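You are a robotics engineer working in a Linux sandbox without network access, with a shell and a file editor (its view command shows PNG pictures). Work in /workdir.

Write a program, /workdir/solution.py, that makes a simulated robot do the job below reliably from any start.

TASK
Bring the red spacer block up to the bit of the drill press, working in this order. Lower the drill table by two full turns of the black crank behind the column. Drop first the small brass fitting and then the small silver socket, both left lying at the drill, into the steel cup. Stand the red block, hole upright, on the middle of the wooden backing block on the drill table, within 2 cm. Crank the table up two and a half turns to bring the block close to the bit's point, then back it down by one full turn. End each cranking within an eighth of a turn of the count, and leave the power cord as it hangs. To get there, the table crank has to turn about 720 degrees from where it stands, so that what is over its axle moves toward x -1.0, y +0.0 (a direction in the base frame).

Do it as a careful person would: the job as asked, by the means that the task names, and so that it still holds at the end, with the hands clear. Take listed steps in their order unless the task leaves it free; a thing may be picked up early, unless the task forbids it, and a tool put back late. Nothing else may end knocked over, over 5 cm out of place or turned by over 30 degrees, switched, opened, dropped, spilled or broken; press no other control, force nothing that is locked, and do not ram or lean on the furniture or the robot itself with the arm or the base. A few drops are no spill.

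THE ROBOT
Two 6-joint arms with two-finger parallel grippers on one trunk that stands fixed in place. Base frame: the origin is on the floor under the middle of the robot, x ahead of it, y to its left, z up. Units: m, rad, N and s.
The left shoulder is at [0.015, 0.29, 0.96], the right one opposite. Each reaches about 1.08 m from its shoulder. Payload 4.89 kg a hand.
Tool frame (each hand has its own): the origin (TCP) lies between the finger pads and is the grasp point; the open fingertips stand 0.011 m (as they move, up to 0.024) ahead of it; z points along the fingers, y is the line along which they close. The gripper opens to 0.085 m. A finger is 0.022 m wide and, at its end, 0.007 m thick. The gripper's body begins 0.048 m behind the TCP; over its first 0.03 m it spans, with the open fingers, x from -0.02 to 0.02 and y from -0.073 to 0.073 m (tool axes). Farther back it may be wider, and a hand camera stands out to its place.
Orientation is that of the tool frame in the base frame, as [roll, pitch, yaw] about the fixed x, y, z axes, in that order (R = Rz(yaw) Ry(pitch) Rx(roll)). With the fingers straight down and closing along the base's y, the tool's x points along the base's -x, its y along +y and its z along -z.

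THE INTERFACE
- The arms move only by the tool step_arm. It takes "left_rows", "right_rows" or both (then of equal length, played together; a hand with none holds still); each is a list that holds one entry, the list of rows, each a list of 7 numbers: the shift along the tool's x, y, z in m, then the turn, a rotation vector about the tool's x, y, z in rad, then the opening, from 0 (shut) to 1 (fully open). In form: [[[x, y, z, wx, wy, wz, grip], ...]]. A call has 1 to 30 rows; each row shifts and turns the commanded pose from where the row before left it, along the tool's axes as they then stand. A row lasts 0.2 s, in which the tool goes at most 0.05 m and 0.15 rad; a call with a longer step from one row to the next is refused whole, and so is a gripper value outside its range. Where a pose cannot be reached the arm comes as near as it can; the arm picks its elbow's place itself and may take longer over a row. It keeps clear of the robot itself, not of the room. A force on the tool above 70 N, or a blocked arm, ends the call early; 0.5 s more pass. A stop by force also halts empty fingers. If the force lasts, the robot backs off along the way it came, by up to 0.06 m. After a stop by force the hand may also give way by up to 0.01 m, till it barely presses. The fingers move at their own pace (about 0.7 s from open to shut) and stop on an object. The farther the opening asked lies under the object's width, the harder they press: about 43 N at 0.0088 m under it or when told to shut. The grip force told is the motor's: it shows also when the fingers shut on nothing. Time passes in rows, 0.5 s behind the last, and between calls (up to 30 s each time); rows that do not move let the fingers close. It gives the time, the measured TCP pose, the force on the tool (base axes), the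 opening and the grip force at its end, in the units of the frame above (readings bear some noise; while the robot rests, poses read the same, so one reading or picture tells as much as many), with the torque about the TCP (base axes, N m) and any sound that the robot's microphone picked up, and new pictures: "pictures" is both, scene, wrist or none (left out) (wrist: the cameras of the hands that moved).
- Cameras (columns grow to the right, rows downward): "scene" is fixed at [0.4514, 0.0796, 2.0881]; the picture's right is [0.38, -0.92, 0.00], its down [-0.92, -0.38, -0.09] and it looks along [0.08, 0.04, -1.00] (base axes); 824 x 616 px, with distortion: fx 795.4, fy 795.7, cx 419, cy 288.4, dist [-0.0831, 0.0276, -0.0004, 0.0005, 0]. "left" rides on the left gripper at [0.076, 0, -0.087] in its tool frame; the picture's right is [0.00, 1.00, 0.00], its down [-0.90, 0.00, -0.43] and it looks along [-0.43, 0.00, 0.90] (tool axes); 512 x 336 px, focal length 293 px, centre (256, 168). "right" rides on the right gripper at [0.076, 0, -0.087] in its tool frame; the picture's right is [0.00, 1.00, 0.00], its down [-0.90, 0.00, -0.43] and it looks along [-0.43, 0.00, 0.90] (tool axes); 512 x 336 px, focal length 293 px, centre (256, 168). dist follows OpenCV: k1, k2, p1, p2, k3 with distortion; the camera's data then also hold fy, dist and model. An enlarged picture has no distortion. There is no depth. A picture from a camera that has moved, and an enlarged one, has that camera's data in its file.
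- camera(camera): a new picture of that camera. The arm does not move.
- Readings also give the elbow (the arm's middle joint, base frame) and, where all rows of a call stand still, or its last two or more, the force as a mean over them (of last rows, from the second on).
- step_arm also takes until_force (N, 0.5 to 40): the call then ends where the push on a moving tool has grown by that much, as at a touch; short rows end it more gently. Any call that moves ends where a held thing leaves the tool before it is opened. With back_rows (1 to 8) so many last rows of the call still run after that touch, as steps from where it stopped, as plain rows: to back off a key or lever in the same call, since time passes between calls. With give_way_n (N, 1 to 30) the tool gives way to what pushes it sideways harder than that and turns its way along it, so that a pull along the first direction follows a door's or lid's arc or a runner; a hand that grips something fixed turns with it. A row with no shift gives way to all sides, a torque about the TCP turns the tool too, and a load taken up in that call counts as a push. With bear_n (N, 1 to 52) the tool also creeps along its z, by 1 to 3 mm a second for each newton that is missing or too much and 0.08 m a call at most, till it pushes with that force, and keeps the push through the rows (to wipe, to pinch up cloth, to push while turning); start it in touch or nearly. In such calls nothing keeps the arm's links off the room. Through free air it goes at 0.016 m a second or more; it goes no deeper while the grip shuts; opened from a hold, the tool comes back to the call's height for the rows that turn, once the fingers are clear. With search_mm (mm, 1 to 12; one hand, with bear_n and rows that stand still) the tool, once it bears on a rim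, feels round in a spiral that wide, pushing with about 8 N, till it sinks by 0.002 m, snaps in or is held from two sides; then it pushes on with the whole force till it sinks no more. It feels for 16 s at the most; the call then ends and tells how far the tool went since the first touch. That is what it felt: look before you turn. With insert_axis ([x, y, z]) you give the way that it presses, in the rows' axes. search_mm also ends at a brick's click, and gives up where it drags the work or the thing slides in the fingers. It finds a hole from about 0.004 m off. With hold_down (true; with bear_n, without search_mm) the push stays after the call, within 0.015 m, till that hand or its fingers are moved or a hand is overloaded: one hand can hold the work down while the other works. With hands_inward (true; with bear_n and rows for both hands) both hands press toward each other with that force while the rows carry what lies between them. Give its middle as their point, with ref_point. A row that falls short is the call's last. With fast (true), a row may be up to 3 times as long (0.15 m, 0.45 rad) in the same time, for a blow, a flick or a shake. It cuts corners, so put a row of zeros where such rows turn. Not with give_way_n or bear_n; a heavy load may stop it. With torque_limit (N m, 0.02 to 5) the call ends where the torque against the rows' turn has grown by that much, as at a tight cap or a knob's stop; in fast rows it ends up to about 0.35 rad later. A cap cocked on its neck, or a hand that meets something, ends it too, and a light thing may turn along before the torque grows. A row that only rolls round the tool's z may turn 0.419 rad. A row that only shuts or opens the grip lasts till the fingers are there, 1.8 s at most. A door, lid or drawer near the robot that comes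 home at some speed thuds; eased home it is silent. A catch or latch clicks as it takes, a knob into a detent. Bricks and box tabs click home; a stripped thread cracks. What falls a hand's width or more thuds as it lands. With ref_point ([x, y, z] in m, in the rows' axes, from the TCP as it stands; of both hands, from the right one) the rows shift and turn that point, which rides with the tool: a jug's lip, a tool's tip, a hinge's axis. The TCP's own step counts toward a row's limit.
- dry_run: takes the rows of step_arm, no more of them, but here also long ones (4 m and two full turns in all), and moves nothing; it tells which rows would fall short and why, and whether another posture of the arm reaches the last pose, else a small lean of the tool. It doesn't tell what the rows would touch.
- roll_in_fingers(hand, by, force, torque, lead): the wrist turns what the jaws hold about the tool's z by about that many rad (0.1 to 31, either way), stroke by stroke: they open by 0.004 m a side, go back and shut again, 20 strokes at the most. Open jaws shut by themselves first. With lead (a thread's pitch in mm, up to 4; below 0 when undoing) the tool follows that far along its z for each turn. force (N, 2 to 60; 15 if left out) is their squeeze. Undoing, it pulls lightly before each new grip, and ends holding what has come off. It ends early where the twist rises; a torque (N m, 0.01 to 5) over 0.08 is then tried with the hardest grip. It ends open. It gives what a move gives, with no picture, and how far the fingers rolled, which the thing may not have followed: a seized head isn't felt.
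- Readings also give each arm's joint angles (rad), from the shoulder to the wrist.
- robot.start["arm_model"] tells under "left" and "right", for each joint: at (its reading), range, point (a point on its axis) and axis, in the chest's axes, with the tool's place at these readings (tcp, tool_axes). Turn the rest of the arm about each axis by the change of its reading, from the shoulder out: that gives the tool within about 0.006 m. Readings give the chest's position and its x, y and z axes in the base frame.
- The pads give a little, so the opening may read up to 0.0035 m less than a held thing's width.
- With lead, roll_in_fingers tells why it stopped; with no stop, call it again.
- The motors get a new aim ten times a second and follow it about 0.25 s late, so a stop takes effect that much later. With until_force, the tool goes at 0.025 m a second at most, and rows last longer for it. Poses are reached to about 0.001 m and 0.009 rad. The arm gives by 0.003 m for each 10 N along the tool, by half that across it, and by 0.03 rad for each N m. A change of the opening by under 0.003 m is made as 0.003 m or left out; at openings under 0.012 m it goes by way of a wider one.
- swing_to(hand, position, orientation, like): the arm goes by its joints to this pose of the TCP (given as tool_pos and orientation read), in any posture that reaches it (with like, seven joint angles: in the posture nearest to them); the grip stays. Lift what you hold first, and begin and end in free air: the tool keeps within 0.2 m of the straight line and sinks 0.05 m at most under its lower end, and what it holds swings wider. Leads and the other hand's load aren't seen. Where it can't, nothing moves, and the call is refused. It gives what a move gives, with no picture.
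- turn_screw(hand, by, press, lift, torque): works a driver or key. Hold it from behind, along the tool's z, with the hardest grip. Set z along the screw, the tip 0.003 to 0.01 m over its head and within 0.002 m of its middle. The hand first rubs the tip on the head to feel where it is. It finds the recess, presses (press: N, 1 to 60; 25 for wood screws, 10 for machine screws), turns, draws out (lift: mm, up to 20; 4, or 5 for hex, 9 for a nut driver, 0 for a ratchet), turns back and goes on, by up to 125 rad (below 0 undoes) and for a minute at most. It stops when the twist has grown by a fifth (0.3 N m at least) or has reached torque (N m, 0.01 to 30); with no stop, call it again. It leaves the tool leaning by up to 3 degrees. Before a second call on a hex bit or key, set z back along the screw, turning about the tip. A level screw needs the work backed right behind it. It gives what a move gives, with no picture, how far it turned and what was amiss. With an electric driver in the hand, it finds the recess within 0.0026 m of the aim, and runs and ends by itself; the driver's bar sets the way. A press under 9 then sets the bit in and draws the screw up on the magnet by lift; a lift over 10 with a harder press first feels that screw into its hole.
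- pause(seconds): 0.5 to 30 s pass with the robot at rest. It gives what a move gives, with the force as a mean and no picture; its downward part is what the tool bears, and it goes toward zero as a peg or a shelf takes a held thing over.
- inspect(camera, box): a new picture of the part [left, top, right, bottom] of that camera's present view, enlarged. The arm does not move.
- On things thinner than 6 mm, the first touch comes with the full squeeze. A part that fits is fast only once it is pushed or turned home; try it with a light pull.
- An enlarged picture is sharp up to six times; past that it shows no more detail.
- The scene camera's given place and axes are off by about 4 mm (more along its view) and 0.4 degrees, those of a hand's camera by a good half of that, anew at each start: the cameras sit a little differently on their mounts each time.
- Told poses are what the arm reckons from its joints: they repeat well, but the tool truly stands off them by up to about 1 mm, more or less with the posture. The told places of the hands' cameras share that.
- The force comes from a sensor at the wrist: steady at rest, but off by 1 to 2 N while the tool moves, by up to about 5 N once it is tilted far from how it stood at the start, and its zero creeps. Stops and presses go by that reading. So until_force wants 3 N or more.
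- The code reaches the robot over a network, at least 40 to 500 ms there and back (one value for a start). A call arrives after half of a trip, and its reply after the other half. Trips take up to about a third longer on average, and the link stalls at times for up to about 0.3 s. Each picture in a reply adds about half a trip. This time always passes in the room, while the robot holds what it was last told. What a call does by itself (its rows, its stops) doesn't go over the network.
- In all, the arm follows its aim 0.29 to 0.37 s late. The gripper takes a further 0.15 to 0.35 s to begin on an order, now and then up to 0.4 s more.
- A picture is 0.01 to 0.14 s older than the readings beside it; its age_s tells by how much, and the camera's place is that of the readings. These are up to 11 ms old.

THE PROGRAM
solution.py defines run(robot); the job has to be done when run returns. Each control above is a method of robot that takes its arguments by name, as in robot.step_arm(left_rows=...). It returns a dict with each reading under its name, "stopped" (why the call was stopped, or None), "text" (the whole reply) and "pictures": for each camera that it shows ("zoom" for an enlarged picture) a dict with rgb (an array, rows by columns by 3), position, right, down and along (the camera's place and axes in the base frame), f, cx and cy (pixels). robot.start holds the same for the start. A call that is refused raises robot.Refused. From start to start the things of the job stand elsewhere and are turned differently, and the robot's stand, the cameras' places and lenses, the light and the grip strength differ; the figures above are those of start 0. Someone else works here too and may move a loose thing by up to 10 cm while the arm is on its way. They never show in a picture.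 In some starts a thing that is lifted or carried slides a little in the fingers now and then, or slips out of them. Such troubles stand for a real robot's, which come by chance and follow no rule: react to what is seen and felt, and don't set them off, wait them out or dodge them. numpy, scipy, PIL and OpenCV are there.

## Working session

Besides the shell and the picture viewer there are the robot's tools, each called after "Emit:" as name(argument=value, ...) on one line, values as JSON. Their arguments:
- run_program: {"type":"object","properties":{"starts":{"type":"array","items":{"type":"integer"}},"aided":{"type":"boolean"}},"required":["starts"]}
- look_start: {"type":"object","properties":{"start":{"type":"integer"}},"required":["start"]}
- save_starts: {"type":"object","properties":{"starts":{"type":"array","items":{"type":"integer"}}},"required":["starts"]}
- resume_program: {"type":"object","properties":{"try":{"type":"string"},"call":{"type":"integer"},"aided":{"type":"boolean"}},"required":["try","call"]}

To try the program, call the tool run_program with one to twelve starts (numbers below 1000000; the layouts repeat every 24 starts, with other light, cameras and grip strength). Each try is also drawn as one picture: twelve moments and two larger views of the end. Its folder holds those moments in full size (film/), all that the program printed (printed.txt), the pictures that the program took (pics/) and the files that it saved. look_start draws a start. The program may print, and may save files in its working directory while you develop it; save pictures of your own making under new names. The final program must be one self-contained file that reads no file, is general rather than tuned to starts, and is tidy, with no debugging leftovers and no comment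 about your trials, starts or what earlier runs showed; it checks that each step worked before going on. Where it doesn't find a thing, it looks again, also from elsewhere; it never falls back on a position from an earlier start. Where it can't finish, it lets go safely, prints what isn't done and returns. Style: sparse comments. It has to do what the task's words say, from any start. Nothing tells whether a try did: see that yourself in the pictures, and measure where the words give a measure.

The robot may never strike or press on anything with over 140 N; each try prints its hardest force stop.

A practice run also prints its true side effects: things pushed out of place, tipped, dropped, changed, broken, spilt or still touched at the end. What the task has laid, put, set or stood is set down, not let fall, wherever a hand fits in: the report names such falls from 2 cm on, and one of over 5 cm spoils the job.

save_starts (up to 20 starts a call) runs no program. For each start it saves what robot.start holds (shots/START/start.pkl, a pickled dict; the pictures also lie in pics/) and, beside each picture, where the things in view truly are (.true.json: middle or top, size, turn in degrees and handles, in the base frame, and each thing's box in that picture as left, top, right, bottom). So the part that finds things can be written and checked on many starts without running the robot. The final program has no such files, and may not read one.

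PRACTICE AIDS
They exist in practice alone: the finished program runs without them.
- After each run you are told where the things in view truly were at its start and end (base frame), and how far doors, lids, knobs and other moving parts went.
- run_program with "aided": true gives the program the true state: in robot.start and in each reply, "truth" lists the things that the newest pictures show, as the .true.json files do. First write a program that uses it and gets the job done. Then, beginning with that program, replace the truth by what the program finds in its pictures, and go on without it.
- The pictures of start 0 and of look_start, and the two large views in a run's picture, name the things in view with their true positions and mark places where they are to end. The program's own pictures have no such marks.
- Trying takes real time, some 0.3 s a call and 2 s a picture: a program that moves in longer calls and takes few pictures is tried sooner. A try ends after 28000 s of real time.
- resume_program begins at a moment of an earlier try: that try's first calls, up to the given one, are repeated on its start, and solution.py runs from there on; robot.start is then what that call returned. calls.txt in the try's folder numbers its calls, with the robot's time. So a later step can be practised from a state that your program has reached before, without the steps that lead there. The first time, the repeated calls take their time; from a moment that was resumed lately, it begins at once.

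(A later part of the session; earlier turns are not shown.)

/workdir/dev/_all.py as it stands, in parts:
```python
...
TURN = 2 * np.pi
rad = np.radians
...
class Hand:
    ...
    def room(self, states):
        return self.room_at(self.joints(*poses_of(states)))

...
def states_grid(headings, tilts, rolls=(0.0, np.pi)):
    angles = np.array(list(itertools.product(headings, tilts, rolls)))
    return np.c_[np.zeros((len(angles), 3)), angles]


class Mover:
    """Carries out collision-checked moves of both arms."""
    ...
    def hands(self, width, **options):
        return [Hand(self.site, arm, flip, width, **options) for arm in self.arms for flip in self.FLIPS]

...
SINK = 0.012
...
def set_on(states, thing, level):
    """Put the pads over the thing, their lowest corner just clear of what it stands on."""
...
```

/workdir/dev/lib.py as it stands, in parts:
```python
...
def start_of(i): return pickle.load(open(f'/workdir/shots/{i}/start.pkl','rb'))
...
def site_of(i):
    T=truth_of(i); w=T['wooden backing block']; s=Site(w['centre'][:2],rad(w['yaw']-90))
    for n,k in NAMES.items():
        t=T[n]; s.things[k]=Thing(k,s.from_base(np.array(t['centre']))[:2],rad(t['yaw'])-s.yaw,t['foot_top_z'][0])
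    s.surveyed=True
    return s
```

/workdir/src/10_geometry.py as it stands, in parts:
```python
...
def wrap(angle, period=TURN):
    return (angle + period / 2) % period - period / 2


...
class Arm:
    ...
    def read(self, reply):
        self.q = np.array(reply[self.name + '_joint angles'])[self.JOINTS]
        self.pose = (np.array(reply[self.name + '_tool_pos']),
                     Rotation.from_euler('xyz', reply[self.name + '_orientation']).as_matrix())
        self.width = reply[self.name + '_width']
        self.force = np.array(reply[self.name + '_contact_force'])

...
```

```bash
cd /workdir; cat src/40_grasps.py; cat dev/lib.py dev/t5.py dev/util.py dev/wire.py dev/mont.py
```

```text
SINK = 0.012
STAND_OFF = 0.05


@dataclass
class Pick:
    score: float
    hand: Hand
    state: np.ndarray
    entry: np.ndarray
    span: float


def ways_to_grip(thing):
    """(width between the pads, headings, cost) for each way of taking the thing."""
    along, across, _ = thing.size
    if thing.kind == 'socket' and not thing.tipped:
        return [(along, np.arange(24) * TURN / 24, 0.0)]
    ways = []
    for span, quarter, errors, cost in ((across, 0, (0, 10, 20), 0.0), (along, np.pi / 2, (0, 7), 0.002)):
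        if thing.kind == 'block':
            errors, cost = (0, 7), 0.0
        for error in errors:
            headings = thing.yaw + quarter + np.add.outer([0, np.pi], rad(sorted({-error, error}))).ravel()
            ways.append((span, headings, cost + 0.00015 * error))
    return ways


def set_on(states, thing, level):
    """Put the pads over the thing, their lowest corner just clear of what it stands on."""
    gap = 0.003 if thing.size[2] < 0.02 else 0.0045
    x, z = (g.ravel() for g in np.meshgrid(np.linspace(-0.011, 0.011, 12), FINGER_REACH - np.linspace(0, 0.037, 19)))
    sin, cos = np.sin(states[:, 4:5]), np.cos(states[:, 4:5])
    ahead, up = z * cos + x * sin, x * cos - z * sin
    rise = gap - up.min(1, keepdims=True)
    touching = up + rise < thing.size[2]
    lead = (ahead * touching).sum(1) / touching.sum(1)
    states[:, :3] = [*thing.xy, thing.foot + level] - lead[:, None] * flat(states[:, 3]) + rise * UP
    return states


def best_way_out(hand, state, distance):
    """(room, state) of the freest straight way from a state to one `distance` back or up."""
    options = []
    for slope in sorted({state[4], rad(20), rad(45), rad(70), rad(90)}):
        back = shifted(state, distance * (np.sin(slope) * UP - np.cos(slope) * flat(state[3])))
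        room = min(hand.room_through([back, state]), replace(hand, sink=0.0, skip=()).room(back)[0] + 0.002)
        options.append((min(room, 0.012) - 0.001 * abs(slope - state[4]), back))
    return max(options, key=lambda option: option[0])


def find_picks(mover, name):
    """The best pick for each arm, wrist posture, side of the camera, tilt and way of gripping."""
    thing, level = mover.site.things[name], mover.site.level
    tilts = rad([20, 25, 30, 35, 40, 45, 50, 60, 70]) if name == 'block' else rad([25, 35, 45, 55, 65, 80])
    groups = {}
    for (span, headings, cost), play in itertools.product(ways_to_grip(thing), (0.011, 0.007)):
        states = set_on(states_grid(headings, tilts), thing, level)
        for k, hand in enumerate(mover.hands(span + 2 * play, skip=(name,), sink=SINK)):
            rooms = hand.room(states)
            for state, room in zip(states[rooms > 0.002], rooms[rooms > 0.002]):
                penalty = (cost + 0.002 * abs(state[4] - rad(45)) + 0.001 * (state[5] > 0)
                           + 0.0005 * mover.switch_cost(hand) + 0.4 * (0.011 - play))
                key = k, state[4], state[5], span
                groups.setdefault(key, []).append((min(room, 0.011) - penalty, penalty, hand, state, span))
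    picks = []
    for group in sorted(groups.values(), key=lambda g: -max(c[0] for c in g))[:30]:
        found = []
        for score, penalty, hand, state, span in sorted(group, key=lambda c: -c[0])[:3]:
            room, entry = best_way_out(hand, state, STAND_OFF)
            if room > 0.002:
                found.append(Pick(min(score, room - penalty), hand, state, entry, span))
        picks += sorted(found, key=lambda pick: -pick.score)[:1]
    return sorted(picks, key=lambda pick: -pick.score)


def loaded(pick, name):
    """The pick's hand holding the thing, and the thing's middle in the tool frame."""
    site = pick.hand.site
    balls, (position, axes) = site.things[name].balls(site.level), poses_of(pick.state)
    load = np.c_[(balls[:, :3] - position[0]) @ axes[0], balls[:, 3]]
    return replace(pick.hand, width=pick.span + 0.008, load=load, sink=0.0), load[:, :3].mean(0)


def nearest_turn(headings, heading):
    return heading + wrap(headings - heading)


def find_drop(hand, middle, grasp):
    """(score, state, entry) for letting a held part go low in the cup's mouth."""
    site = hand.site
    cup = site.things['cup']
    rim = cup.foot + site.level + cup.size[2]
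    states = states_grid(grasp[3] + rad(np.arange(-120, 121, 15)), rad([30, 40, 50, 60, 70, 80]), [grasp[5]])
    states[:, :3] = [*cup.xy, rim] - poses_of(states)[1] @ middle
    states = states[~np.isnan(hand.joints(*poses_of(states))[:, 0])]
    heights = np.repeat([-0.025, -0.015, -0.005, 0.005, 0.015, 0.025], len(states))
    states = shifted(np.tile(states, (6, 1)), heights[:, None] * UP)
    if not len(states):
        return None
    rooms = hand.room(states)
    scores = (np.minimum(rooms, 0.008) + 0.002 - 0.08 * (heights + 0.025) - 0.0015 * np.abs(states[:, 3] - grasp[3])
              - 0.001 * np.abs(states[:, 4] - grasp[4]))
    for k in np.argsort(-scores)[:25]:
        entry = shifted(states[k], UP * max(0.032 - heights[k], 0.01))
        if rooms[k] > 0.003 and hand.room_through([entry, states[k]]) > max(rooms[k].clip(0, 0.008) - 0.002, 0.003):
            return scores[k], states[k], entry
    return None


def find_stand(hand, middle, grasp):
    """(score, state, entry) for standing the held block on the middle of the backing block."""
    site = hand.site
    offsets = np.array([(0, 0, 0)] + [r * flat(a) for r in (0.004, 0.008, 0.012) for a in np.arange(8) * TURN / 8])
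    states = states_grid(grasp[3] + rad(np.arange(-105, 106, 15)), [grasp[4]], [grasp[5]])
    states[:, :3] = [*site.things['wood'].xy, WOOD_TOP + site.level + SIZES['block'][2] / 2] - poses_of(states)[1] @ middle
    states = shifted(np.repeat(states, len(offsets), 0), np.tile(offsets, (len(states), 1)))
    misses = np.resize(length(offsets), len(states))
    low = replace(hand, sink=SINK)
    rooms = np.minimum(low.room(states), low.room(shifted(states, UP * 0.011)))
    scores = np.minimum(rooms, 0.01) + 0.001 - 0.5 * misses - 0.001 * np.abs(states[:, 3] - grasp[3])
    k = scores.argmax()
    return (scores[k], states[k], shifted(states[k], UP * 0.011)) if rooms[k] > 0.003 else None


def plan_carry(mover, hand, start, entry):
    """A way for a held thing that stays over the table and no higher than it must."""
    low = np.array([-0.13, -0.1, start[2], min(start[3], entry[3]) - 0.5, rad(20), start[5]])
    high = np.array([0.08, 0.1, max(start[2], entry[2]) + 0.015, max(start[3], entry[3]) + 0.5, rad(80), start[5]])
    if start[4] == entry[4]:
        low[4] = high[4] = start[4]
    raised = np.r_[start[:2], max(start[2], entry[2]), start[3:]]
    direct = [start, raised, entry]
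    if hand.room_through(direct) >= min(0.009, hand.room(np.array([start, entry])).min() - 0.001):
        return direct
    return hand.carry_route(start, entry, low, high, mover.rng)


def plan_transfer(mover, name, find_goal):
    """The pick, the way with the thing in hand, and the state in which it is let go."""
    plans = []
    for pick in find_picks(mover, name):
        if len(plans) >= 6 and pick.score < sorted(plan[0] for plan in plans)[-3] - 0.002:
            break
        hand, middle = loaded(pick, name)
        goal = find_goal(hand, middle, pick.state)
        if goal:
            plans.append((min(pick.score, goal[0]) + 0.3 * (pick.score + goal[0]), pick, hand, goal))
    for _, pick, hand, (_, state, entry) in sorted(plans, key=lambda plan: -plan[0])[:8]:
        lifted = shifted(pick.state, UP * 0.011)
        if replace(hand, sink=SINK).room_through([pick.state, lifted]) > 0.002:
            route = plan_carry(mover, hand, lifted, entry)
            if route:
                return pick, route, state
    raise Failure(f'no way to move the {name}')
import glob,pickle,json,numpy as np,time
np.set_printoptions(precision=4,suppress=True,linewidth=170)
exec(compile(''.join(open(f).read() for f in sorted(glob.glob('/workdir/src/*.py'))),'/workdir/dev/_all.py','exec'))
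open('/workdir/dev/_all.py','w').write(''.join(open(f).read() for f in sorted(glob.glob('/workdir/src/*.py'))))
NAMES={'brass union':'fitting','oil cup':'cup','socket':'socket','spacer block':'block'}
def start_of(i): return pickle.load(open(f'/workdir/shots/{i}/start.pkl','rb'))
def truth_of(i):
    T={}
    for c in ['scene','left','right']:
        for t in json.load(open(f'/workdir/shots/{i}/pics/000_{c}.true.json'))['things']: T.setdefault(t['name'],t)
    return T
def site_of(i):
    T=truth_of(i); w=T['wooden backing block']; s=Site(w['centre'][:2],rad(w['yaw']-90))
    for n,k in NAMES.items():
        t=T[n]; s.things[k]=Thing(k,s.from_base(np.array(t['centre']))[:2],rad(t['yaw'])-s.yaw,t['foot_top_z'][0])
    s.surveyed=True
    return s
exec(open('/workdir/dev/lib.py').read())
import sys
class R: pass
Mover.FLIPS=eval(sys.argv[1])
def fmt(s): return '(%.3f %.3f %.3f h%.0f t%.0f %s)'%(*s[:3],*np.degrees(s[3:5]),'dn' if s[5] else 'up')
for i in eval(sys.argv[2]):
    r=R(); r.start=start_of(i); m=Mover(r); m.site=site_of(i); m.site.crank=-2*TURN; m.active=m.arms[0]
    if i==22: m.site.things['cup'].xy=np.array([0.042,-0.046])
    line=[]
    for name,g in(('fitting',find_drop),('socket',find_drop),('block',find_stand)):
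        t=time.time()
        try:
            pick,route,state=plan_transfer(m,name,g); h,mid=loaded(pick,name)
            print(i,name,pick.hand.arm.name,pick.hand.flip,'w%.3f/%.3f'%(pick.span,pick.hand.width),fmt(pick.state),'sc %.4f'%pick.score,'n',len(route),'rr %.3f'%h.room_through(route),fmt(state),'room %.3f'%replace(h,sink=SINK).room(state)[0],'%.1fs'%(time.time()-t))
        except Failure as e: print(i,'FAIL',e,'%.1fs'%(time.time()-t))
        del m.site.things[name]
import json,numpy as np,cv2,pickle
from PIL import Image
np.set_printoptions(precision=4,suppress=True,linewidth=160)
def load(path):
    path=path[:-4] if path.endswith('.png') else path
    p=json.load(open(path+'.json'))
    for k in('position','right','down','along'): p[k]=np.array(p[k])
    p['rgb']=np.array(Image.open(path+'.png').convert('RGB')); return p
def Kmat(p): return np.array([[p['f'],0,p['cx']],[0,p.get('fy',p['f']),p['cy']],[0,0,1.]])
def proj(p,P):
    P=np.atleast_2d(P); c=(P-p['position'])@np.c_[p['right'],p['down'],p['along']]
    z=np.maximum(c[:,2],1e-3); x,y=c[:,0]/z,c[:,1]/z
    if 'dist' in p:
        k1,k2,p1,p2,k3=p['dist']; r=np.minimum(x*x+y*y,1.0); g=1+k1*r+k2*r*r+k3*r**3
        x,y=x*g+2*p1*x*y+p2*(r+2*x*x),y*g+p1*(r+2*y*y)+2*p2*x*y
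    return np.c_[p['f']*x+p['cx'],p.get('fy',p['f'])*y+p['cy']]
def ray(p,uv):
    n=cv2.undistortPoints(np.array(uv,float).reshape(-1,1,2),Kmat(p),np.array(p.get('dist',[0,0,0,0,0]),float)).reshape(-1,2)
    d=n[:,:1]*p['right']+n[:,1:]*p['down']+p['along']; return d/np.linalg.norm(d,axis=1)[:,None]
def hit(p,uv,ax,val):
    d=ray(p,uv); return p['position']+d*((val-p['position'][ax])/d[:,ax])[:,None]
def tri(obs):
    A=np.zeros((3,3));b=np.zeros(3)
    for p,uv in obs:
        d=ray(p,uv)[0]; M=np.eye(3)-np.outer(d,d); A+=M;b+=M@p['position']
    X=np.linalg.solve(A,b); return X,[np.linalg.norm(proj(p,X)[0]-uv).round(1) for p,uv in obs]
import sys; sys.path.insert(0,'/workdir/dev')
from util import *
def box(lo,hi):
    c=np.array([[x,y,z] for x in(lo[0],hi[0]) for y in(lo[1],hi[1]) for z in(lo[2],hi[2])])
    return [np.linspace(c[i],c[j],12) for i in range(8) for j in range(i) if bin(i^j).count('1')==1]
def cyl(a,b,r,r2=None):
    a=np.array(a,float);b=np.array(b,float);r2=r if r2 is None else r2; z=(b-a)/np.linalg.norm(b-a); x=np.cross(z,[1,0.01,0.02]);x/=np.linalg.norm(x);y=np.cross(z,x)
    t=np.linspace(0,2*np.pi,25); c=np.cos(t)[:,None]*x+np.sin(t)[:,None]*y
    return [a+r*c,b+r2*c]+[np.linspace(a+r*c[k],b+r2*c[k],8) for k in (0,6,12,18)]
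def draw(p,L,O,yaw=0,s=2,gamma=0.7,col=(255,0,255)):
    im=cv2.resize((255*(p['rgb']/255)**gamma).astype(np.uint8),None,fx=s,fy=s,interpolation=cv2.INTER_CUBIC)
    c,n=np.cos(yaw),np.sin(yaw); R=np.array([[c,-n,0],[n,c,0],[0,0,1]])
    for l in L:
        W=l@R.T+O; W=W[(W-p['position'])@p['along']>0.03]
        if len(W)<2: continue
        uv=proj(p,W)*s
        if np.abs(uv).max()<2e4: cv2.polylines(im,[(uv*16).astype(np.int32)],False,col,1,cv2.LINE_AA,4)
    return im
def grid(ims,cols,out='/workdir/dev/v.png'):
    h=max(i.shape[0] for i in ims);w=max(i.shape[1] for i in ims); W=np.zeros((h*((len(ims)+cols-1)//cols),w*cols,3),np.uint8)
    for k,i in enumerate(ims): W[k//cols*h:k//cols*h+i.shape[0],k%cols*w:k%cols*w+i.shape[1]]=i
    Image.fromarray(W).save(out)
def model():
    L=box([-0.08,-0.105,1.093],[0.08,0.105,1.131])+box([-0.146,-0.141,1.055],[0.154,0.159,1.093])
    X=0.004
    L+=cyl([X,-0.001,1.171],[X,-0.001,1.3],0.005)+cyl([X,-0.001,1.29],[X,-0.001,1.325],0.012,0.025)+cyl([X,-0.001,1.325],[X,-0.001,1.37],0.025)
    L+=cyl([X,-0.001,1.39],[X,-0.001,1.41],0.04)+cyl([X,-0.001,1.41],[X,-0.001,1.6],0.06)
    L+=box([-0.075,-0.05,1.455],[0.083,0.275,1.69])+box([-0.04,-0.09,1.52],[0.05,0,1.68])+box([-0.12,-0.13,1.69],[0.13,0.5,1.85])
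    L+=cyl([X,0.38,1.445],[X,0.38,1.69],0.08)+cyl([X,0.219,0.1],[X,0.219,1.46],0.04)+cyl([X,0.219,1.205],[X,0.219,1.238],0.05)+cyl([X,0.219,0.925],[X,0.219,1.085],0.06)
    L+=cyl([-0.016,0.25,1.07],[-0.016,0.319,1.07],0.018)+cyl([-0.016,0.325,0.99],[-0.016,0.40,0.99],0.0105)+cyl([-0.016,0.326,0.99],[-0.016,0.326,1.07],0.006)
    L+=[np.linspace([-1.5,0.65,0],[1,0.65,0],30)]
    return L
if __name__=='__main__':
    D='runs/003_start7/pics/'
    ims=[draw(load(D+n),model(),np.array([0.87,-0.04,0]),s=1.9) for n in ['002_right','005_right','008_right','011_left','012_left','014_left']]
    grid(ims,2)
    ims=[draw(load(f'shots/{i}/pics/000_scene'),model(),np.array(o),y,s=1.2) for i,o,y in [(16,[0.502,0.94,0],np.pi/4),(23,[0.481,-0.538,0],-np.pi/4),(4,[0.77,-0.04,0],0),(0,[0.72,-0.04,0],0)]]
    grid(ims,2,'dev/v2.png')
import sys,glob
from PIL import Image,ImageDraw
def mont(files,out,cols=3,size=(640,420),gamma=0.7):
    rows=(len(files)+cols-1)//cols
    W=Image.new('RGB',(cols*size[0],rows*size[1]))
    for i,f in enumerate(files):
        im=Image.open(f).convert('RGB'); s=min(size[0]/im.width,size[1]/im.height)
        im=im.resize((int(im.width*s),int(im.height*s)),Image.LANCZOS).point(lambda v:255*(v/255)**gamma)
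        ImageDraw.Draw(im).text((3,3),'/'.join(f.split('/')[-3::2]),fill=(255,255,0))
        W.paste(im,(i%cols*size[0],i//cols*size[1]))
    W.save(out)
if __name__=='__main__':
    cols=int(sys.argv[1]); w=int(sys.argv[2])
    mont(sys.argv[3:],'/workdir/dev/v.png',cols,(w,int(w*0.66)))
```

View /workdir/start0/pics/000_scene.png

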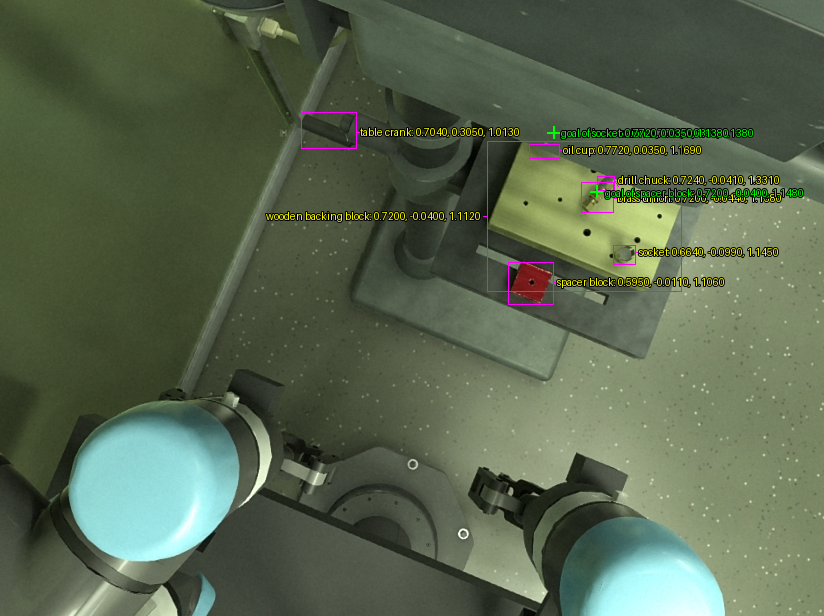

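```bash
cd /workdir; ls runs/003_start7/pics | head -60; python3 dev/mont.py 3 640 runs/003_start7/pics/00[1-9]*.png runs/003_start7/pics/01[0-4]*.png; cat shots/7/pics/000_scene.true.json | head -c 3500; cat dev/o1.txt dev/o2.txt
```

```text
000_left.json
000_left.png
000_right.json
000_right.png
000_scene.json
000_scene.png
001_right.json
001_right.png
002_right.json
002_right.png
003_right.json
003_right.png
005_right.json
005_right.png
006_right.json
006_right.png
008_right.json
008_right.png
009_left.json
009_left.png
011_left.json
011_left.png
012_left.json
012_left.png
012_scene.json
012_scene.png
013_zoom.json
013_zoom.png
014_left.json
014_left.png
{"time_s": 0.0, "things": [{"name": "table crank", "centre": [0.854, 0.305, 1.013], "handles": [[0.854, 0.325, 0.99]], "moves": "turns", "axis": [0.0, 1.0, 0.0], "pivot": [0.854, 0.283, 1.07], "now": -0.0, "shut_open": [-2160.0, 720.0], "box": [309, 174, 358, 216]}, {"name": "brass union", "centre": [0.812, 0.025, 1.138], "size": [0.044, 0.015, 0.013], "yaw": 152.0, "tilt": 0, "foot_top_z": [1.131, 1.145], "box": [489, 246, 521, 274]}, {"name": "oil cup", "centre": [0.911, 0.025, 1.169], "size": [0.072, 0.07, 0.075], "yaw": 59.0, "tilt": 0, "foot_top_z": [1.131, 1.207], "box": [512, 150, 571, 223]}, {"name": "socket", "centre": [0.836, -0.075, 1.145], "size": [0.024, 0.021, 0.028], "yaw": 11.0, "tilt": 0, "foot_top_z": [1.131, 1.159], "box": [576, 263, 594, 285]}, {"name": "spacer block", "centre": [0.745, -0.011, 1.106], "size": [0.04, 0.04, 0.025], "yaw": 90.0, "tilt": 0, "foot_top_z": [1.093, 1.118], "box": [487, 302, 529, 346]}, {"name": "wooden backing block", "centre": [0.87, -0.04, 1.112], "size": [0.21, 0.16, 0.038], "yaw": 90.0, "tilt": 0, "foot_top_z": [1.093, 1.131], "box": [469, 180, 663, 340]}]}0 fitting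 right 1 w0.015/0.037 (-0.010 0.000 1.127 h338 t35 up) sc 0.0102 n 4 rr 0.007 (0.043 0.076 1.191 h353 t40 up) room 0.008 1.4s
0 socket left 1 w0.023/0.045 (-0.063 -0.059 1.129 h0 t35 up) sc 0.0107 n 4 rr 0.010 (0.043 0.075 1.204 h0 t30 up) room 0.011 1.8s
0 block left 1 w0.040/0.062 (-0.134 0.029 1.091 h360 t35 up) sc 0.0107 n 3 rr 0.010 (-0.009 0.000 1.129 h360 t35 up) room 0.011 1.6s
1 fitting left 1 w0.015/0.037 (-0.006 -0.066 1.127 h7 t35 dn) sc 0.0097 n 5 rr 0.008 (0.043 0.076 1.191 h-8 t40 dn) room 0.008 2.0s
1 socket left 1 w0.023/0.045 (-0.075 0.034 1.129 h0 t35 up) sc 0.0107 n 3 rr 0.010 (0.043 0.075 1.204 h0 t30 up) room 0.011 1.6s
1 block left 1 w0.040/0.062 (-0.134 0.029 1.091 h360 t35 up) sc 0.0107 n 3 rr 0.010 (-0.009 0.000 1.129 h360 t35 up) room 0.011 1.7s
2 fitting right 1 w0.044/0.066 (-0.029 -0.003 1.129 h79 t45 dn) sc 0.0075 n 4 rr 0.005 (0.040 0.077 1.212 h-11 t40 dn) room 0.014 7.4s
2 socket left 1 w0.023/0.045 (-0.020 0.050 1.129 h0 t35 up) sc 0.0107 n 3 rr 0.010 (0.043 0.075 1.204 h0 t30 up) room 0.011 1.1s
2 block left 1 w0.040/0.062 (-0.134 0.029 1.091 h360 t35 up) sc 0.0107 n 3 rr 0.010 (-0.009 0.000 1.129 h360 t35 up) room 0.011 1.4s
3 FAIL no way to move the fitting 0.3s
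3 socket right 1 w0.023/0.045 (-0.027 -0.027 1.131 h0 t45 up) sc 0.0105 n 5 rr 0.009 (0.026 0.054 1.204 h-15 t30 up) room 0.009 1.4s
3 block left 1 w0.040/0.062 (-0.134 0.029 1.091 h360 t35 up) sc 0.0107 n 3 rr 0.010 (-0.010 -0.006 1.129 h405 t35 up) room 0.011 1.4s
4 fitting right 1 w0.015/0.037 (0.004 -0.024 1.129 h54 t45 dn) sc 0.0095 n 4 rr 0.009 (0.019 0.069 1.193 h-21 t50 dn) room 0.008 5.3s
4 socket left 1 w0.023/0.045 (-0.057 0.004 1.131 h0 t45 up) sc 0.0110 n 3 rr 0.010 (0.018 0.066 1.206 h0 t40 up) room 0.012 1.4s
4 block left 1 w0.040/0.062 (-0.134 0.029 1.091 h360 t35 up) sc 0.0107 n 3 rr 0.010 (-0.007 -0.004 1.129 h390 t35 up) room 0.011 1.6s
5 fitting right 1 w0.015/0.037 (0.071 -0.021 1.127 h91 t35 dn) sc 0.0092 n 6 rr 0.009 (0.039 0.075 1.200 h1 t30 dn) room 0.011 7.2s
5 socket right 1 w0.023/0.045 (-0.074 0.049 1.129 h0 t35 up) sc 0.0102 n 3 rr 0.010 (0.043 0.075 1.204 h0 t30 up) room 0.011 1.5s
5 block left 1 w0.040/0.062 (-0.134 0.029 1.091 h360 t35 up) sc 0.0107 n 3 rr 0.010 (-0.009 0.000 1.129 h360 t35 up) room 0.011 1.6s
6 fitting left 1 w0.015/0.037 (-0.015 -0.061 1.129 h37 t45 dn) sc 0.0100 n 4 rr 0.009 (0.011 0.053 1.193 h-8 t50 dn) room 0.008 3.7s
6 socket left 1 w0.023/0.045 (-0.062 0.020 1.131 h0 t45 up) sc 0.0110 n 3 rr 0.008 (0.008 0.052 1.204 h0 t30 up) room 0.008 1.7s
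6 block left 1 w0.040/0.062 (-0.134 0.029 1.092 h360 t40 up) sc 0.0108 n 3 rr 0.010 (-0.013 -0.016 1.130 h420 t40 up) room 0.011 2.9s
7 fitting left 1 w0.015/0.037 (-0.067 0.070 1.129 h332 t45 dn) sc 0.0100 n 3 rr 0.009 (0.030 0.071 1.192 h332 t40 dn) room 0.007 1.2s
7 socket right 1 w0.023/0.045 (-0.041 -0.035 1.132 h0 t55 up) sc 0.0102 n 5 rr 0.008 (0.028 0.065 1.203 h0 t30 up) room 0.008 1.3s
7 block left 1 w0.040/0.062 (-0.134 0.029 1.091 h360 t35 up) sc 0.0107 n 3 rr 0.010 (-0.009 0.000 1.129 h360 t35 up) room 0.011 1.3s
8 fitting left 1 w0.015/0.037 (-0.060 0.052 1.127 h49 t35 dn) sc 0.0097 n 3 rr 0.010 (0.043 0.077 1.191 h-11 t40 dn) room 0.008 4.0s
8 socket left 1 w0.023/0.045 (-0.034 -0.066 1.129 h0 t35 up) sc 0.0107 n 4 rr 0.010 (0.043 0.075 1.204 h0 t30 up) room 0.011 2.0s
8 block left 1 w0.040/0.062 (-0.134 0.029 1.091 h360 t35 up) sc 0.0107 n 3 rr 0.010 (-0.009 0.000 1.129 h360 t35 up) room 0.011 1.7s
9 fitting right 1 w0.015/0.037 (0.051 -0.018 1.127 h79 t35 dn) sc 0.0092 n 5 rr 0.009 (0.004 0.066 1.191 h4 t40 dn) room 0.008 4.5s
9 socket left 1 w0.023/0.045 (-0.036 -0.065 1.131 h0 t45 up) sc 0.0110 n 5 rr 0.010 (0.008 0.067 1.207 h0 t50 up) room 0.014 2.5s
9 block left 1 w0.040/0.062 (-0.134 0.029 1.091 h360 t35 up) sc 0.0107 n 3 rr 0.010 (-0.004 -0.007 1.129 h420 t35 up) room 0.011 1.8s
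10 fitting right 1 w0.044/0.066 (-0.040 0.017 1.127 h-31 t35 up) sc 0.0082 n 6 rr 0.009 (0.040 0.039 1.210 h-46 t30 up) room 0.009 3.1s
10 socket right 1 w0.023/0.045 (0.008 -0.049 1.129 h0 t35 up) sc 0.0102 n 5 rr 0.007 (0.043 0.036 1.204 h-45 t30 up) room 0.010 13.6s
10 block left 1 w0.040/0.062 (-0.134 0.029 1.092 h360 t40 up) sc 0.0108 n 3 rr 0.010 (-0.013 -0.010 1.130 h390 t40 up) room 0.011 5.2s
11 fitting right 1 w0.015/0.037 (0.052 -0.023 1.127 h83 t35 dn) sc 0.0092 n 6 rr 0.009 (0.039 0.077 1.200 h-7 t30 dn) room 0.011 14.8s
11 socket left 1 w0.023/0.045 (-0.056 -0.048 1.132 h0 t55 up) sc 0.0107 n 4 rr 0.008 (0.041 0.075 1.206 h0 t40 up) room 0.008 2.5s
11 block left 1 w0.040/0.062 (-0.134 0.029 1.091 h360 t35 up) sc 0.0107 n 3 rr 0.010 (-0.009 0.000 1.129 h360 t35 up) room 0.011 2.6s
12 fitting left 1 w0.015/0.037 (-0.064 -0.046 1.129 h40 t45 up) sc 0.0110 n 6 rr 0.009 (0.008 0.059 1.193 h-5 t50 up) room 0.008 1.9s
12 socket left 1 w0.023/0.045 (-0.062 0.020 1.131 h0 t45 up) sc 0.0110 n 3 rr 0.010 (0.007 0.058 1.206 h0 t40 up) room 0.010 1.4s
12 block left 1 w0.040/0.062 (-0.134 0.029 1.092 h360 t40 up) sc 0.0108 n 3 rr 0.010 (-0.010 -0.013 1.130 h420 t40 up) room 0.011 7.7s
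13 fitting right 1 w0.015/0.037 (-0.046 0.067 1.127 h6 t35 up) sc 0.0102 n 3 rr 0.009 (0.040 0.059 1.191 h-24 t40 up) room 0.008 1.5s
13 socket right 1 w0.023/0.045 (-0.031 -0.040 1.129 h0 t35 up) sc 0.0102 n 4 rr 0.010 (0.041 0.057 1.204 h-15 t30 up) room 0.010 1.7s
13 block left 1 w0.040/0.062 (-0.134 0.029 1.091 h360 t35 up) sc 0.0107 n 3 rr 0.010 (-0.008 -0.002 1.129 h375 t35 up) room 0.011 1.6s
14 fitting right 1 w0.015/0.037 (-0.060 0.085 1.129 h0 t45 up) sc 0.0105 n 3 rr 0.009 (0.026 0.049 1.192 h-30 t40 up) room 0.008 2.9s
14 socket right 1 w0.023/0.045 (-0.062 0.020 1.131 h0 t45 up) sc 0.0105 n 5 rr 0.010 (0.028 0.047 1.206 h-30 t40 up) room 0.011 1.8s
14 block left 1 w0.040/0.062 (-0.133 0.029 1.089 h360 t30 up) sc 0.0105 n 3 rr 0.009 (-0.011 -0.011 1.127 h405 t30 up) room 0.010 2.4s
15 fitting right 1 w0.044/0.066 (-0.076 0.040 1.129 h332 t45 up) sc 0.0085 n 3 rr 0.009 (0.022 0.051 1.212 h332 t40 up) room 0.009 2.4s
15 socket right 1 w0.023/0.045 (-0.069 -0.026 1.131 h0 t45 up) sc 0.0105 n 3 rr 0.010 (0.025 0.049 1.206 h-30 t40 up) room 0.014 2.3s
15 block left 1 w0.040/0.062 (-0.134 0.029 1.092 h360 t40 up) sc 0.0108 n 3 rr 0.008 (-0.012 -0.012 1.130 h405 t40 up) room 0.009 2.9s
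16 fitting left 1 w0.015/0.037 (0.053 -0.028 1.127 h74 t35 dn) sc 0.0097 n 5 rr 0.009 (0.037 0.073 1.191 h-16 t40 dn) room 0.008 3.7s
16 socket left 1 w0.023/0.045 (-0.075 -0.004 1.129 h0 t35 up) sc 0.0107 n 4 rr 0.008 (0.037 0.070 1.204 h0 t30 up) room 0.008 1.3s
16 block left 1 w0.040/0.062 (-0.134 0.029 1.091 h360 t35 up) sc 0.0107 n 3 rr 0.010 (-0.009 0.000 1.129 h360 t35 up) room 0.011 1.4s
17 fitting right 1 w0.015/0.037 (-0.034 0.003 1.127 h-63 t35 up) sc 0.0087 n 4 rr 0.009 (0.039 0.076 1.200 h-3 t30 up) room 0.011 1.9s
17 socket left 1 w0.023/0.045 (0.015 -0.036 1.126 h0 t25 up) sc 0.0103 n 7 rr 0.006 (0.046 0.075 1.202 h0 t30 up) room 0.009 1.5s
17 block left 1 w0.040/0.062 (-0.134 0.029 1.091 h360 t35 up) sc 0.0107 n 3 rr 0.010 (-0.009 0.000 1.129 h360 t35 up) room 0.011 1.6s
18 fitting left 1 w0.044/0.066 (-0.059 -0.023 1.129 h303 t45 dn) sc 0.0080 n 4 rr 0.010 (0.031 -0.057 1.212 h393 t40 dn) room 0.014 16.2s
18 socket right 1 w0.023/0.045 (-0.039 -0.082 1.126 h45 t25 up) sc 0.0098 n 3 rr 0.010 (0.037 -0.054 1.202 h45 t30 up) room 0.012 2.5s
18 block right 1 w0.040/0.062 (-0.134 0.029 1.091 h360 t35 up) sc 0.0102 n 3 rr 0.010 (-0.006 0.006 1.129 h315 t35 up) room 0.010 6.7s
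19 fitting left 1 w0.015/0.037 (-0.059 0.069 1.127 h-51 t35 dn) sc 0.0097 n 3 rr 0.007 (0.043 0.076 1.191 h-6 t40 dn) room 0.008 1.5s
19 socket right 1 w0.023/0.045 (-0.068 -0.043 1.129 h0 t35 up) sc 0.0102 n 3 rr 0.010 (0.043 0.075 1.204 h0 t30 up) room 0.011 1.6s
19 block left 1 w0.040/0.062 (-0.134 0.029 1.091 h360 t35 up) sc 0.0107 n 3 rr 0.010 (-0.009 0.000 1.129 h360 t35 up) room 0.011 1.8s
20 fitting left 1 w0.015/0.037 (0.004 0.002 1.127 h9 t35 up) sc 0.0107 n 4 rr 0.007 (0.043 0.076 1.191 h-6 t40 up) room 0.008 2.3s
20 socket left 1 w0.023/0.045 (0.019 -0.073 1.129 h0 t35 up) sc 0.0107 n 4 rr 0.010 (0.043 0.075 1.204 h0 t30 up) room 0.011 2.7s
20 block left 1 w0.040/0.062 (-0.134 0.029 1.091 h360 t35 up) sc 0.0107 n 3 rr 0.010 (-0.009 0.000 1.129 h360 t35 up) room 0.011 2.8s
21 fitting right 1 w0.015/0.037 (0.050 -0.054 1.129 h46 t45 dn) sc 0.0095 n 7 rr 0.009 (0.037 0.075 1.199 h1 t30 dn) room 0.011 18.9s
21 socket left 1 w0.023/0.045 (-0.037 0.024 1.129 h0 t35 up) sc 0.0107 n 4 rr 0.010 (0.043 0.075 1.204 h0 t30 up) room 0.011 4.6s
21 block left 1 w0.040/0.062 (-0.134 0.029 1.091 h360 t35 up) sc 0.0107 n 3 rr 0.010 (-0.009 0.000 1.129 h360 t35 up) room 0.011 3.1s
22 fitting right 1 w0.015/0.037 (0.047 0.086 1.129 h358 t45 dn) sc 0.0065 n 4 rr 0.006 (0.035 -0.050 1.193 h388 t50 dn) room 0.008 11.4s
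22 socket right 1 w0.023/0.045 (-0.073 -0.073 1.126 h45 t25 up) sc 0.0098 n 3 rr 0.010 (0.038 -0.050 1.202 h45 t30 up) room 0.012 2.5s
22 block right 1 w0.040/0.062 (-0.134 0.029 1.091 h360 t35 up) sc 0.0102 n 3 rr 0.010 (-0.006 0.010 1.129 h315 t35 up) room 0.011 13.1s
23 fitting right 1 w0.044/0.066 (-0.023 0.016 1.124 h325 t25 up) sc 0.0012 n 5 rr 0.008 (0.041 0.077 1.209 h355 t30 up) room 0.013 3.8s
23 socket right 1 w0.023/0.045 (-0.028 -0.046 1.131 h0 t45 dn) sc 0.0095 n 5 rr 0.007 (0.043 0.076 1.206 h0 t40 dn) room 0.008 3.0s
23 block right 1 w0.040/0.062 (-0.134 0.029 1.091 h360 t35 up) sc 0.0102 n 3 rr 0.010 (-0.009 0.000 1.129 h360 t35 up) room 0.011 3.2s
```

View /workdir/dev/v.png

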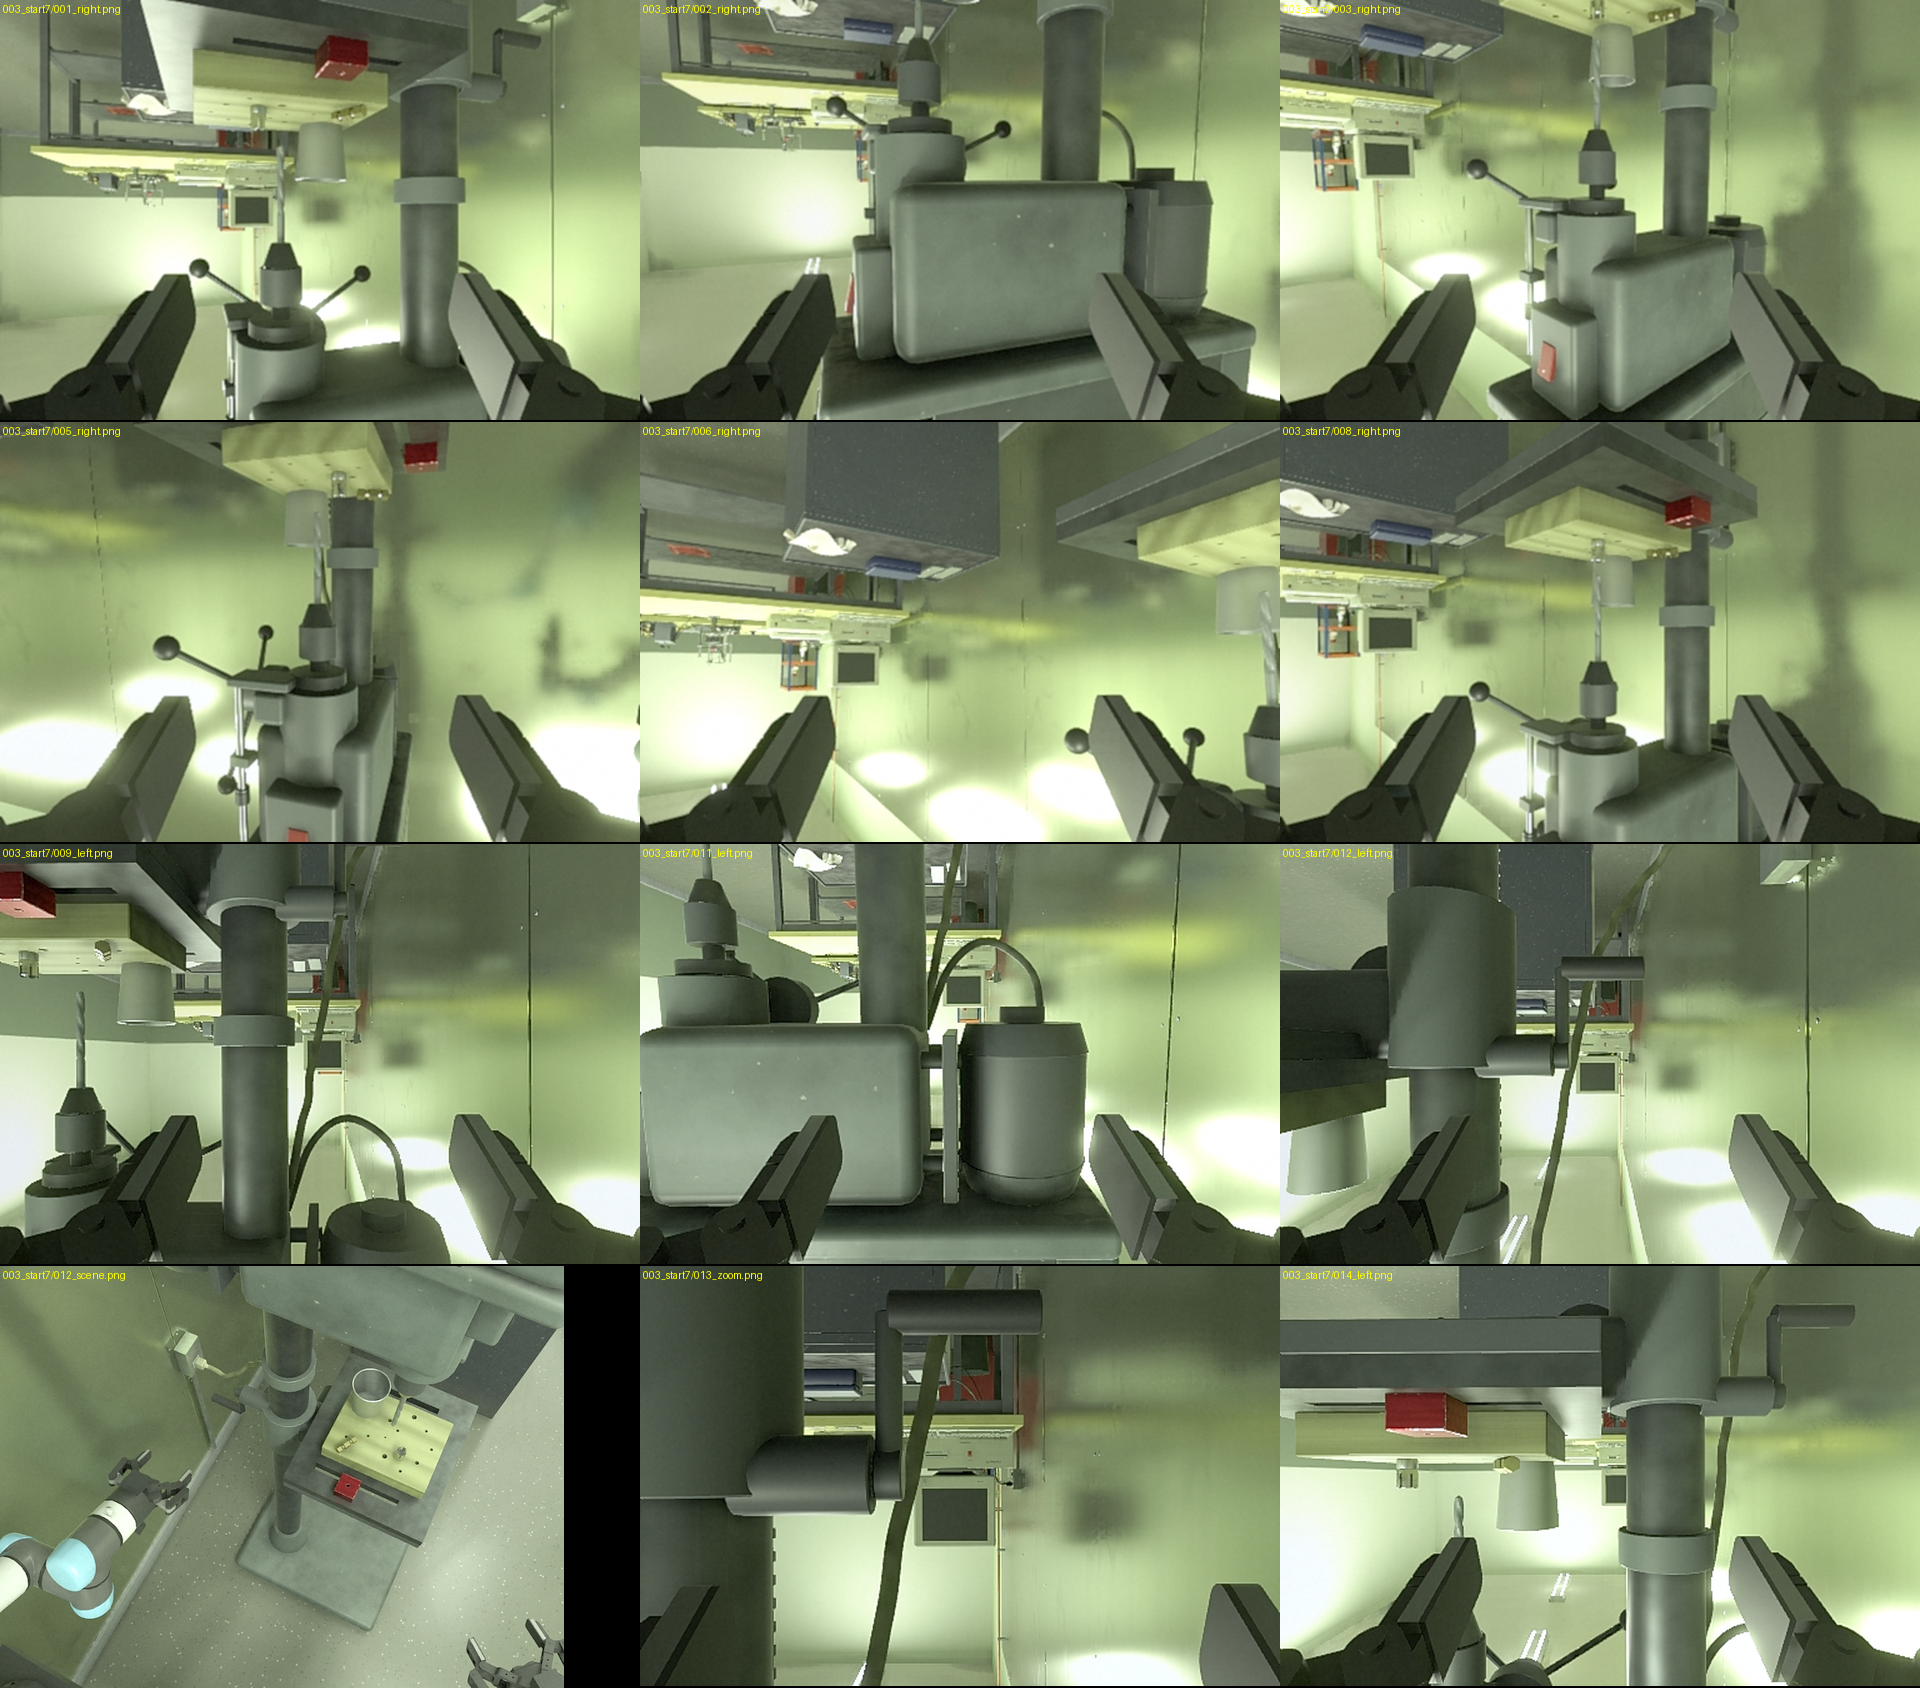

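```bash
cd /workdir; cat > dev/build.sh <<'E'
#!/bin/bash
cd /workdir; cat src/*.py "$@" > solution.py; python3 -c "import ast;ast.parse(open('/workdir/solution.py').read())" && wc -l solution.py
E
chmod +x dev/build.sh
cat > dev/t6.py <<'E'
exec(open('/workdir/dev/lib.py').read())
import sys
class R: pass
Mover.FLIPS=(1,-1)
for i in (3,23):
    r=R(); r.start=start_of(i); m=Mover(r); m.site=site_of(i); m.site.crank=-2*TURN; m.active=m.arms[0]
    print(i,m.site.origin,{k:(t.xy.round(3).tolist(),round(np.degrees(t.yaw))) for k,t in m.site.things.items()})
    th=m.site.things['fitting']
    for span,q in((0.015,0),(0.044,90)):
      for sgn in (0,180):
        hs=th.yaw+rad(q+sgn+np.array([-30,-20,-10,0,10,20,30]))
        for hand in m.hands(span+0.016,skip=('fitting',),sink=SINK):
            for roll in (0,np.pi):
                st=set_on(states_grid(hs,rad([15,25,35,45,55,65,80]),[roll]),th,m.site.level)
                rm=hand.room(st).reshape(7,7)
                if rm.max()>-0.004: print(span,np.degrees(wrap(hs[3])).round(),hand.arm.name,hand.flip,roll>0,'best by err',(rm.max(1)*1000).round().clip(-99).astype(int),'tilt idx',rm.argmax(1))
print(r.start['arm_model']['left'])
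E
OMP_NUM_THREADS=1 python3 dev/t6.py
```

```text
3 [0.82 0.01 0.  ] {'wood': ([0.0, 0.0], 0), 'fitting': ([0.033, -0.02], -2), 'cup': ([0.037, 0.051], 61), 'socket': ([-0.02, -0.027], -10), 'block': ([-0.125, 0.029], 90)}
0.015 -2.0 left 1 False best by err [ -9 -99 -99  -1   4   0  -1] tilt idx [4 0 0 2 2 2 3]
0.015 -2.0 left 1 True best by err [-7 -9 -8 -1  4  0 -1] tilt idx [3 3 2 2 2 2 3]
0.015 -2.0 right 1 False best by err [ -9  -8  -8  -1 -99 -99 -99] tilt idx [4 4 1 2 0 0 0]
0.015 -2.0 right 1 True best by err [-7 -9 -8 -1  4  0 -1] tilt idx [3 3 2 2 2 2 3]
0.015 -2.0 right -1 False best by err [-99 -99 -18 -11  -2  -8  -8] tilt idx [0 0 0 0 1 1 1]
0.044 88.0 right 1 False best by err [  1  -3  -5  -4  -1 -99 -99] tilt idx [5 5 4 1 1 0 0]
0.044 88.0 right 1 True best by err [  1  -3  -5  -4  -1 -99 -99] tilt idx [5 5 4 1 1 0 0]
23 [ 0.481 -0.538  0.   ] {'wood': ([0.0, 0.0], 0), 'fitting': ([-0.013, 0.009], 62), 'cup': ([0.052, 0.076], 90), 'socket': ([-0.021, -0.046], 149), 'block': ([-0.125, 0.029], 90)}
0.015 62.0 right 1 False best by err [1 2 1 2 3 3 2] tilt idx [3 5 5 3 3 2 2]
0.015 62.0 right 1 True best by err [5 5 6 6 5 9 6] tilt idx [4 4 4 4 3 3 3]
0.015 62.0 right -1 False best by err [  1  -1  -7 -99 -99  -6   2] tilt idx [3 3 2 0 0 0 2]
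0.015 62.0 right -1 True best by err [  1  -1  -7 -99 -99  -6   2] tilt idx [3 3 2 0 0 0 2]
0.044 -28.0 left 1 False best by err [ -4   7   7 -99 -99 -99  -4] tilt idx [0 1 1 0 0 0 2]
0.044 -28.0 left 1 True best by err [-4  7  7  3 -1 -3 -4] tilt idx [1 1 1 1 2 2 2]
0.044 -28.0 right 1 False best by err [-4  7  7  3  0 -2 -4] tilt idx [0 1 1 1 1 3 2]
0.044 -28.0 right 1 True best by err [-4  7  7  3 -1 -2 -3] tilt idx [1 1 1 1 2 3 5]
0.044 -28.0 right -1 False best by err [-66 -99 -12  -2   0  -3  -4] tilt idx [0 0 1 1 1 2 2]
0.044 -28.0 right -1 True best by err [-66 -99  -7   3 -11  -3  -4] tilt idx [0 0 1 1 1 2 2]
{'at': [0.65502, 0.33947, 0.0, 0.4379, 0.77754, 1.57062, 0.65415], 'range': [[-2.96706, 2.96706], [-1.65806, 1.95477], [0.0, 0.0], [0.03491, 2.86234], [-1.15192, 4.76475], [-2.96706, 2.96706], [-3.05433, 3.05433]], 'point': [[0.06, 0.42, 0.0], [-0.0241, 0.3106, 0.0], [-0.0241, 0.3106, 0.0], [0.168, 0.3282, 0.4007], [0.386, 0.1607, 0.6801], [0.3087, 0.06, 0.6801], [0.388, -0.0009, 0.5801]], 'axis': [[0.0, 0.0, -1.0], [0.6092, 0.793, 0.0], [0.0, 0.0, 0.0], [0.6092, 0.793, 0.0], [-0.6092, -0.793, 0.0], [0.793, -0.6092, 0.0001], [0.0001, 0.0002, 1.0]], 'slides': [False, False, False, False, False, False, False], 'tcp': [0.3879, -0.001, 0.4381], 'tool_axes': [[-1.0, 0.0009, 0.0001], [0.0009, 1.0, -0.0002], [-0.0001, -0.0002, -1.0]]}
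```

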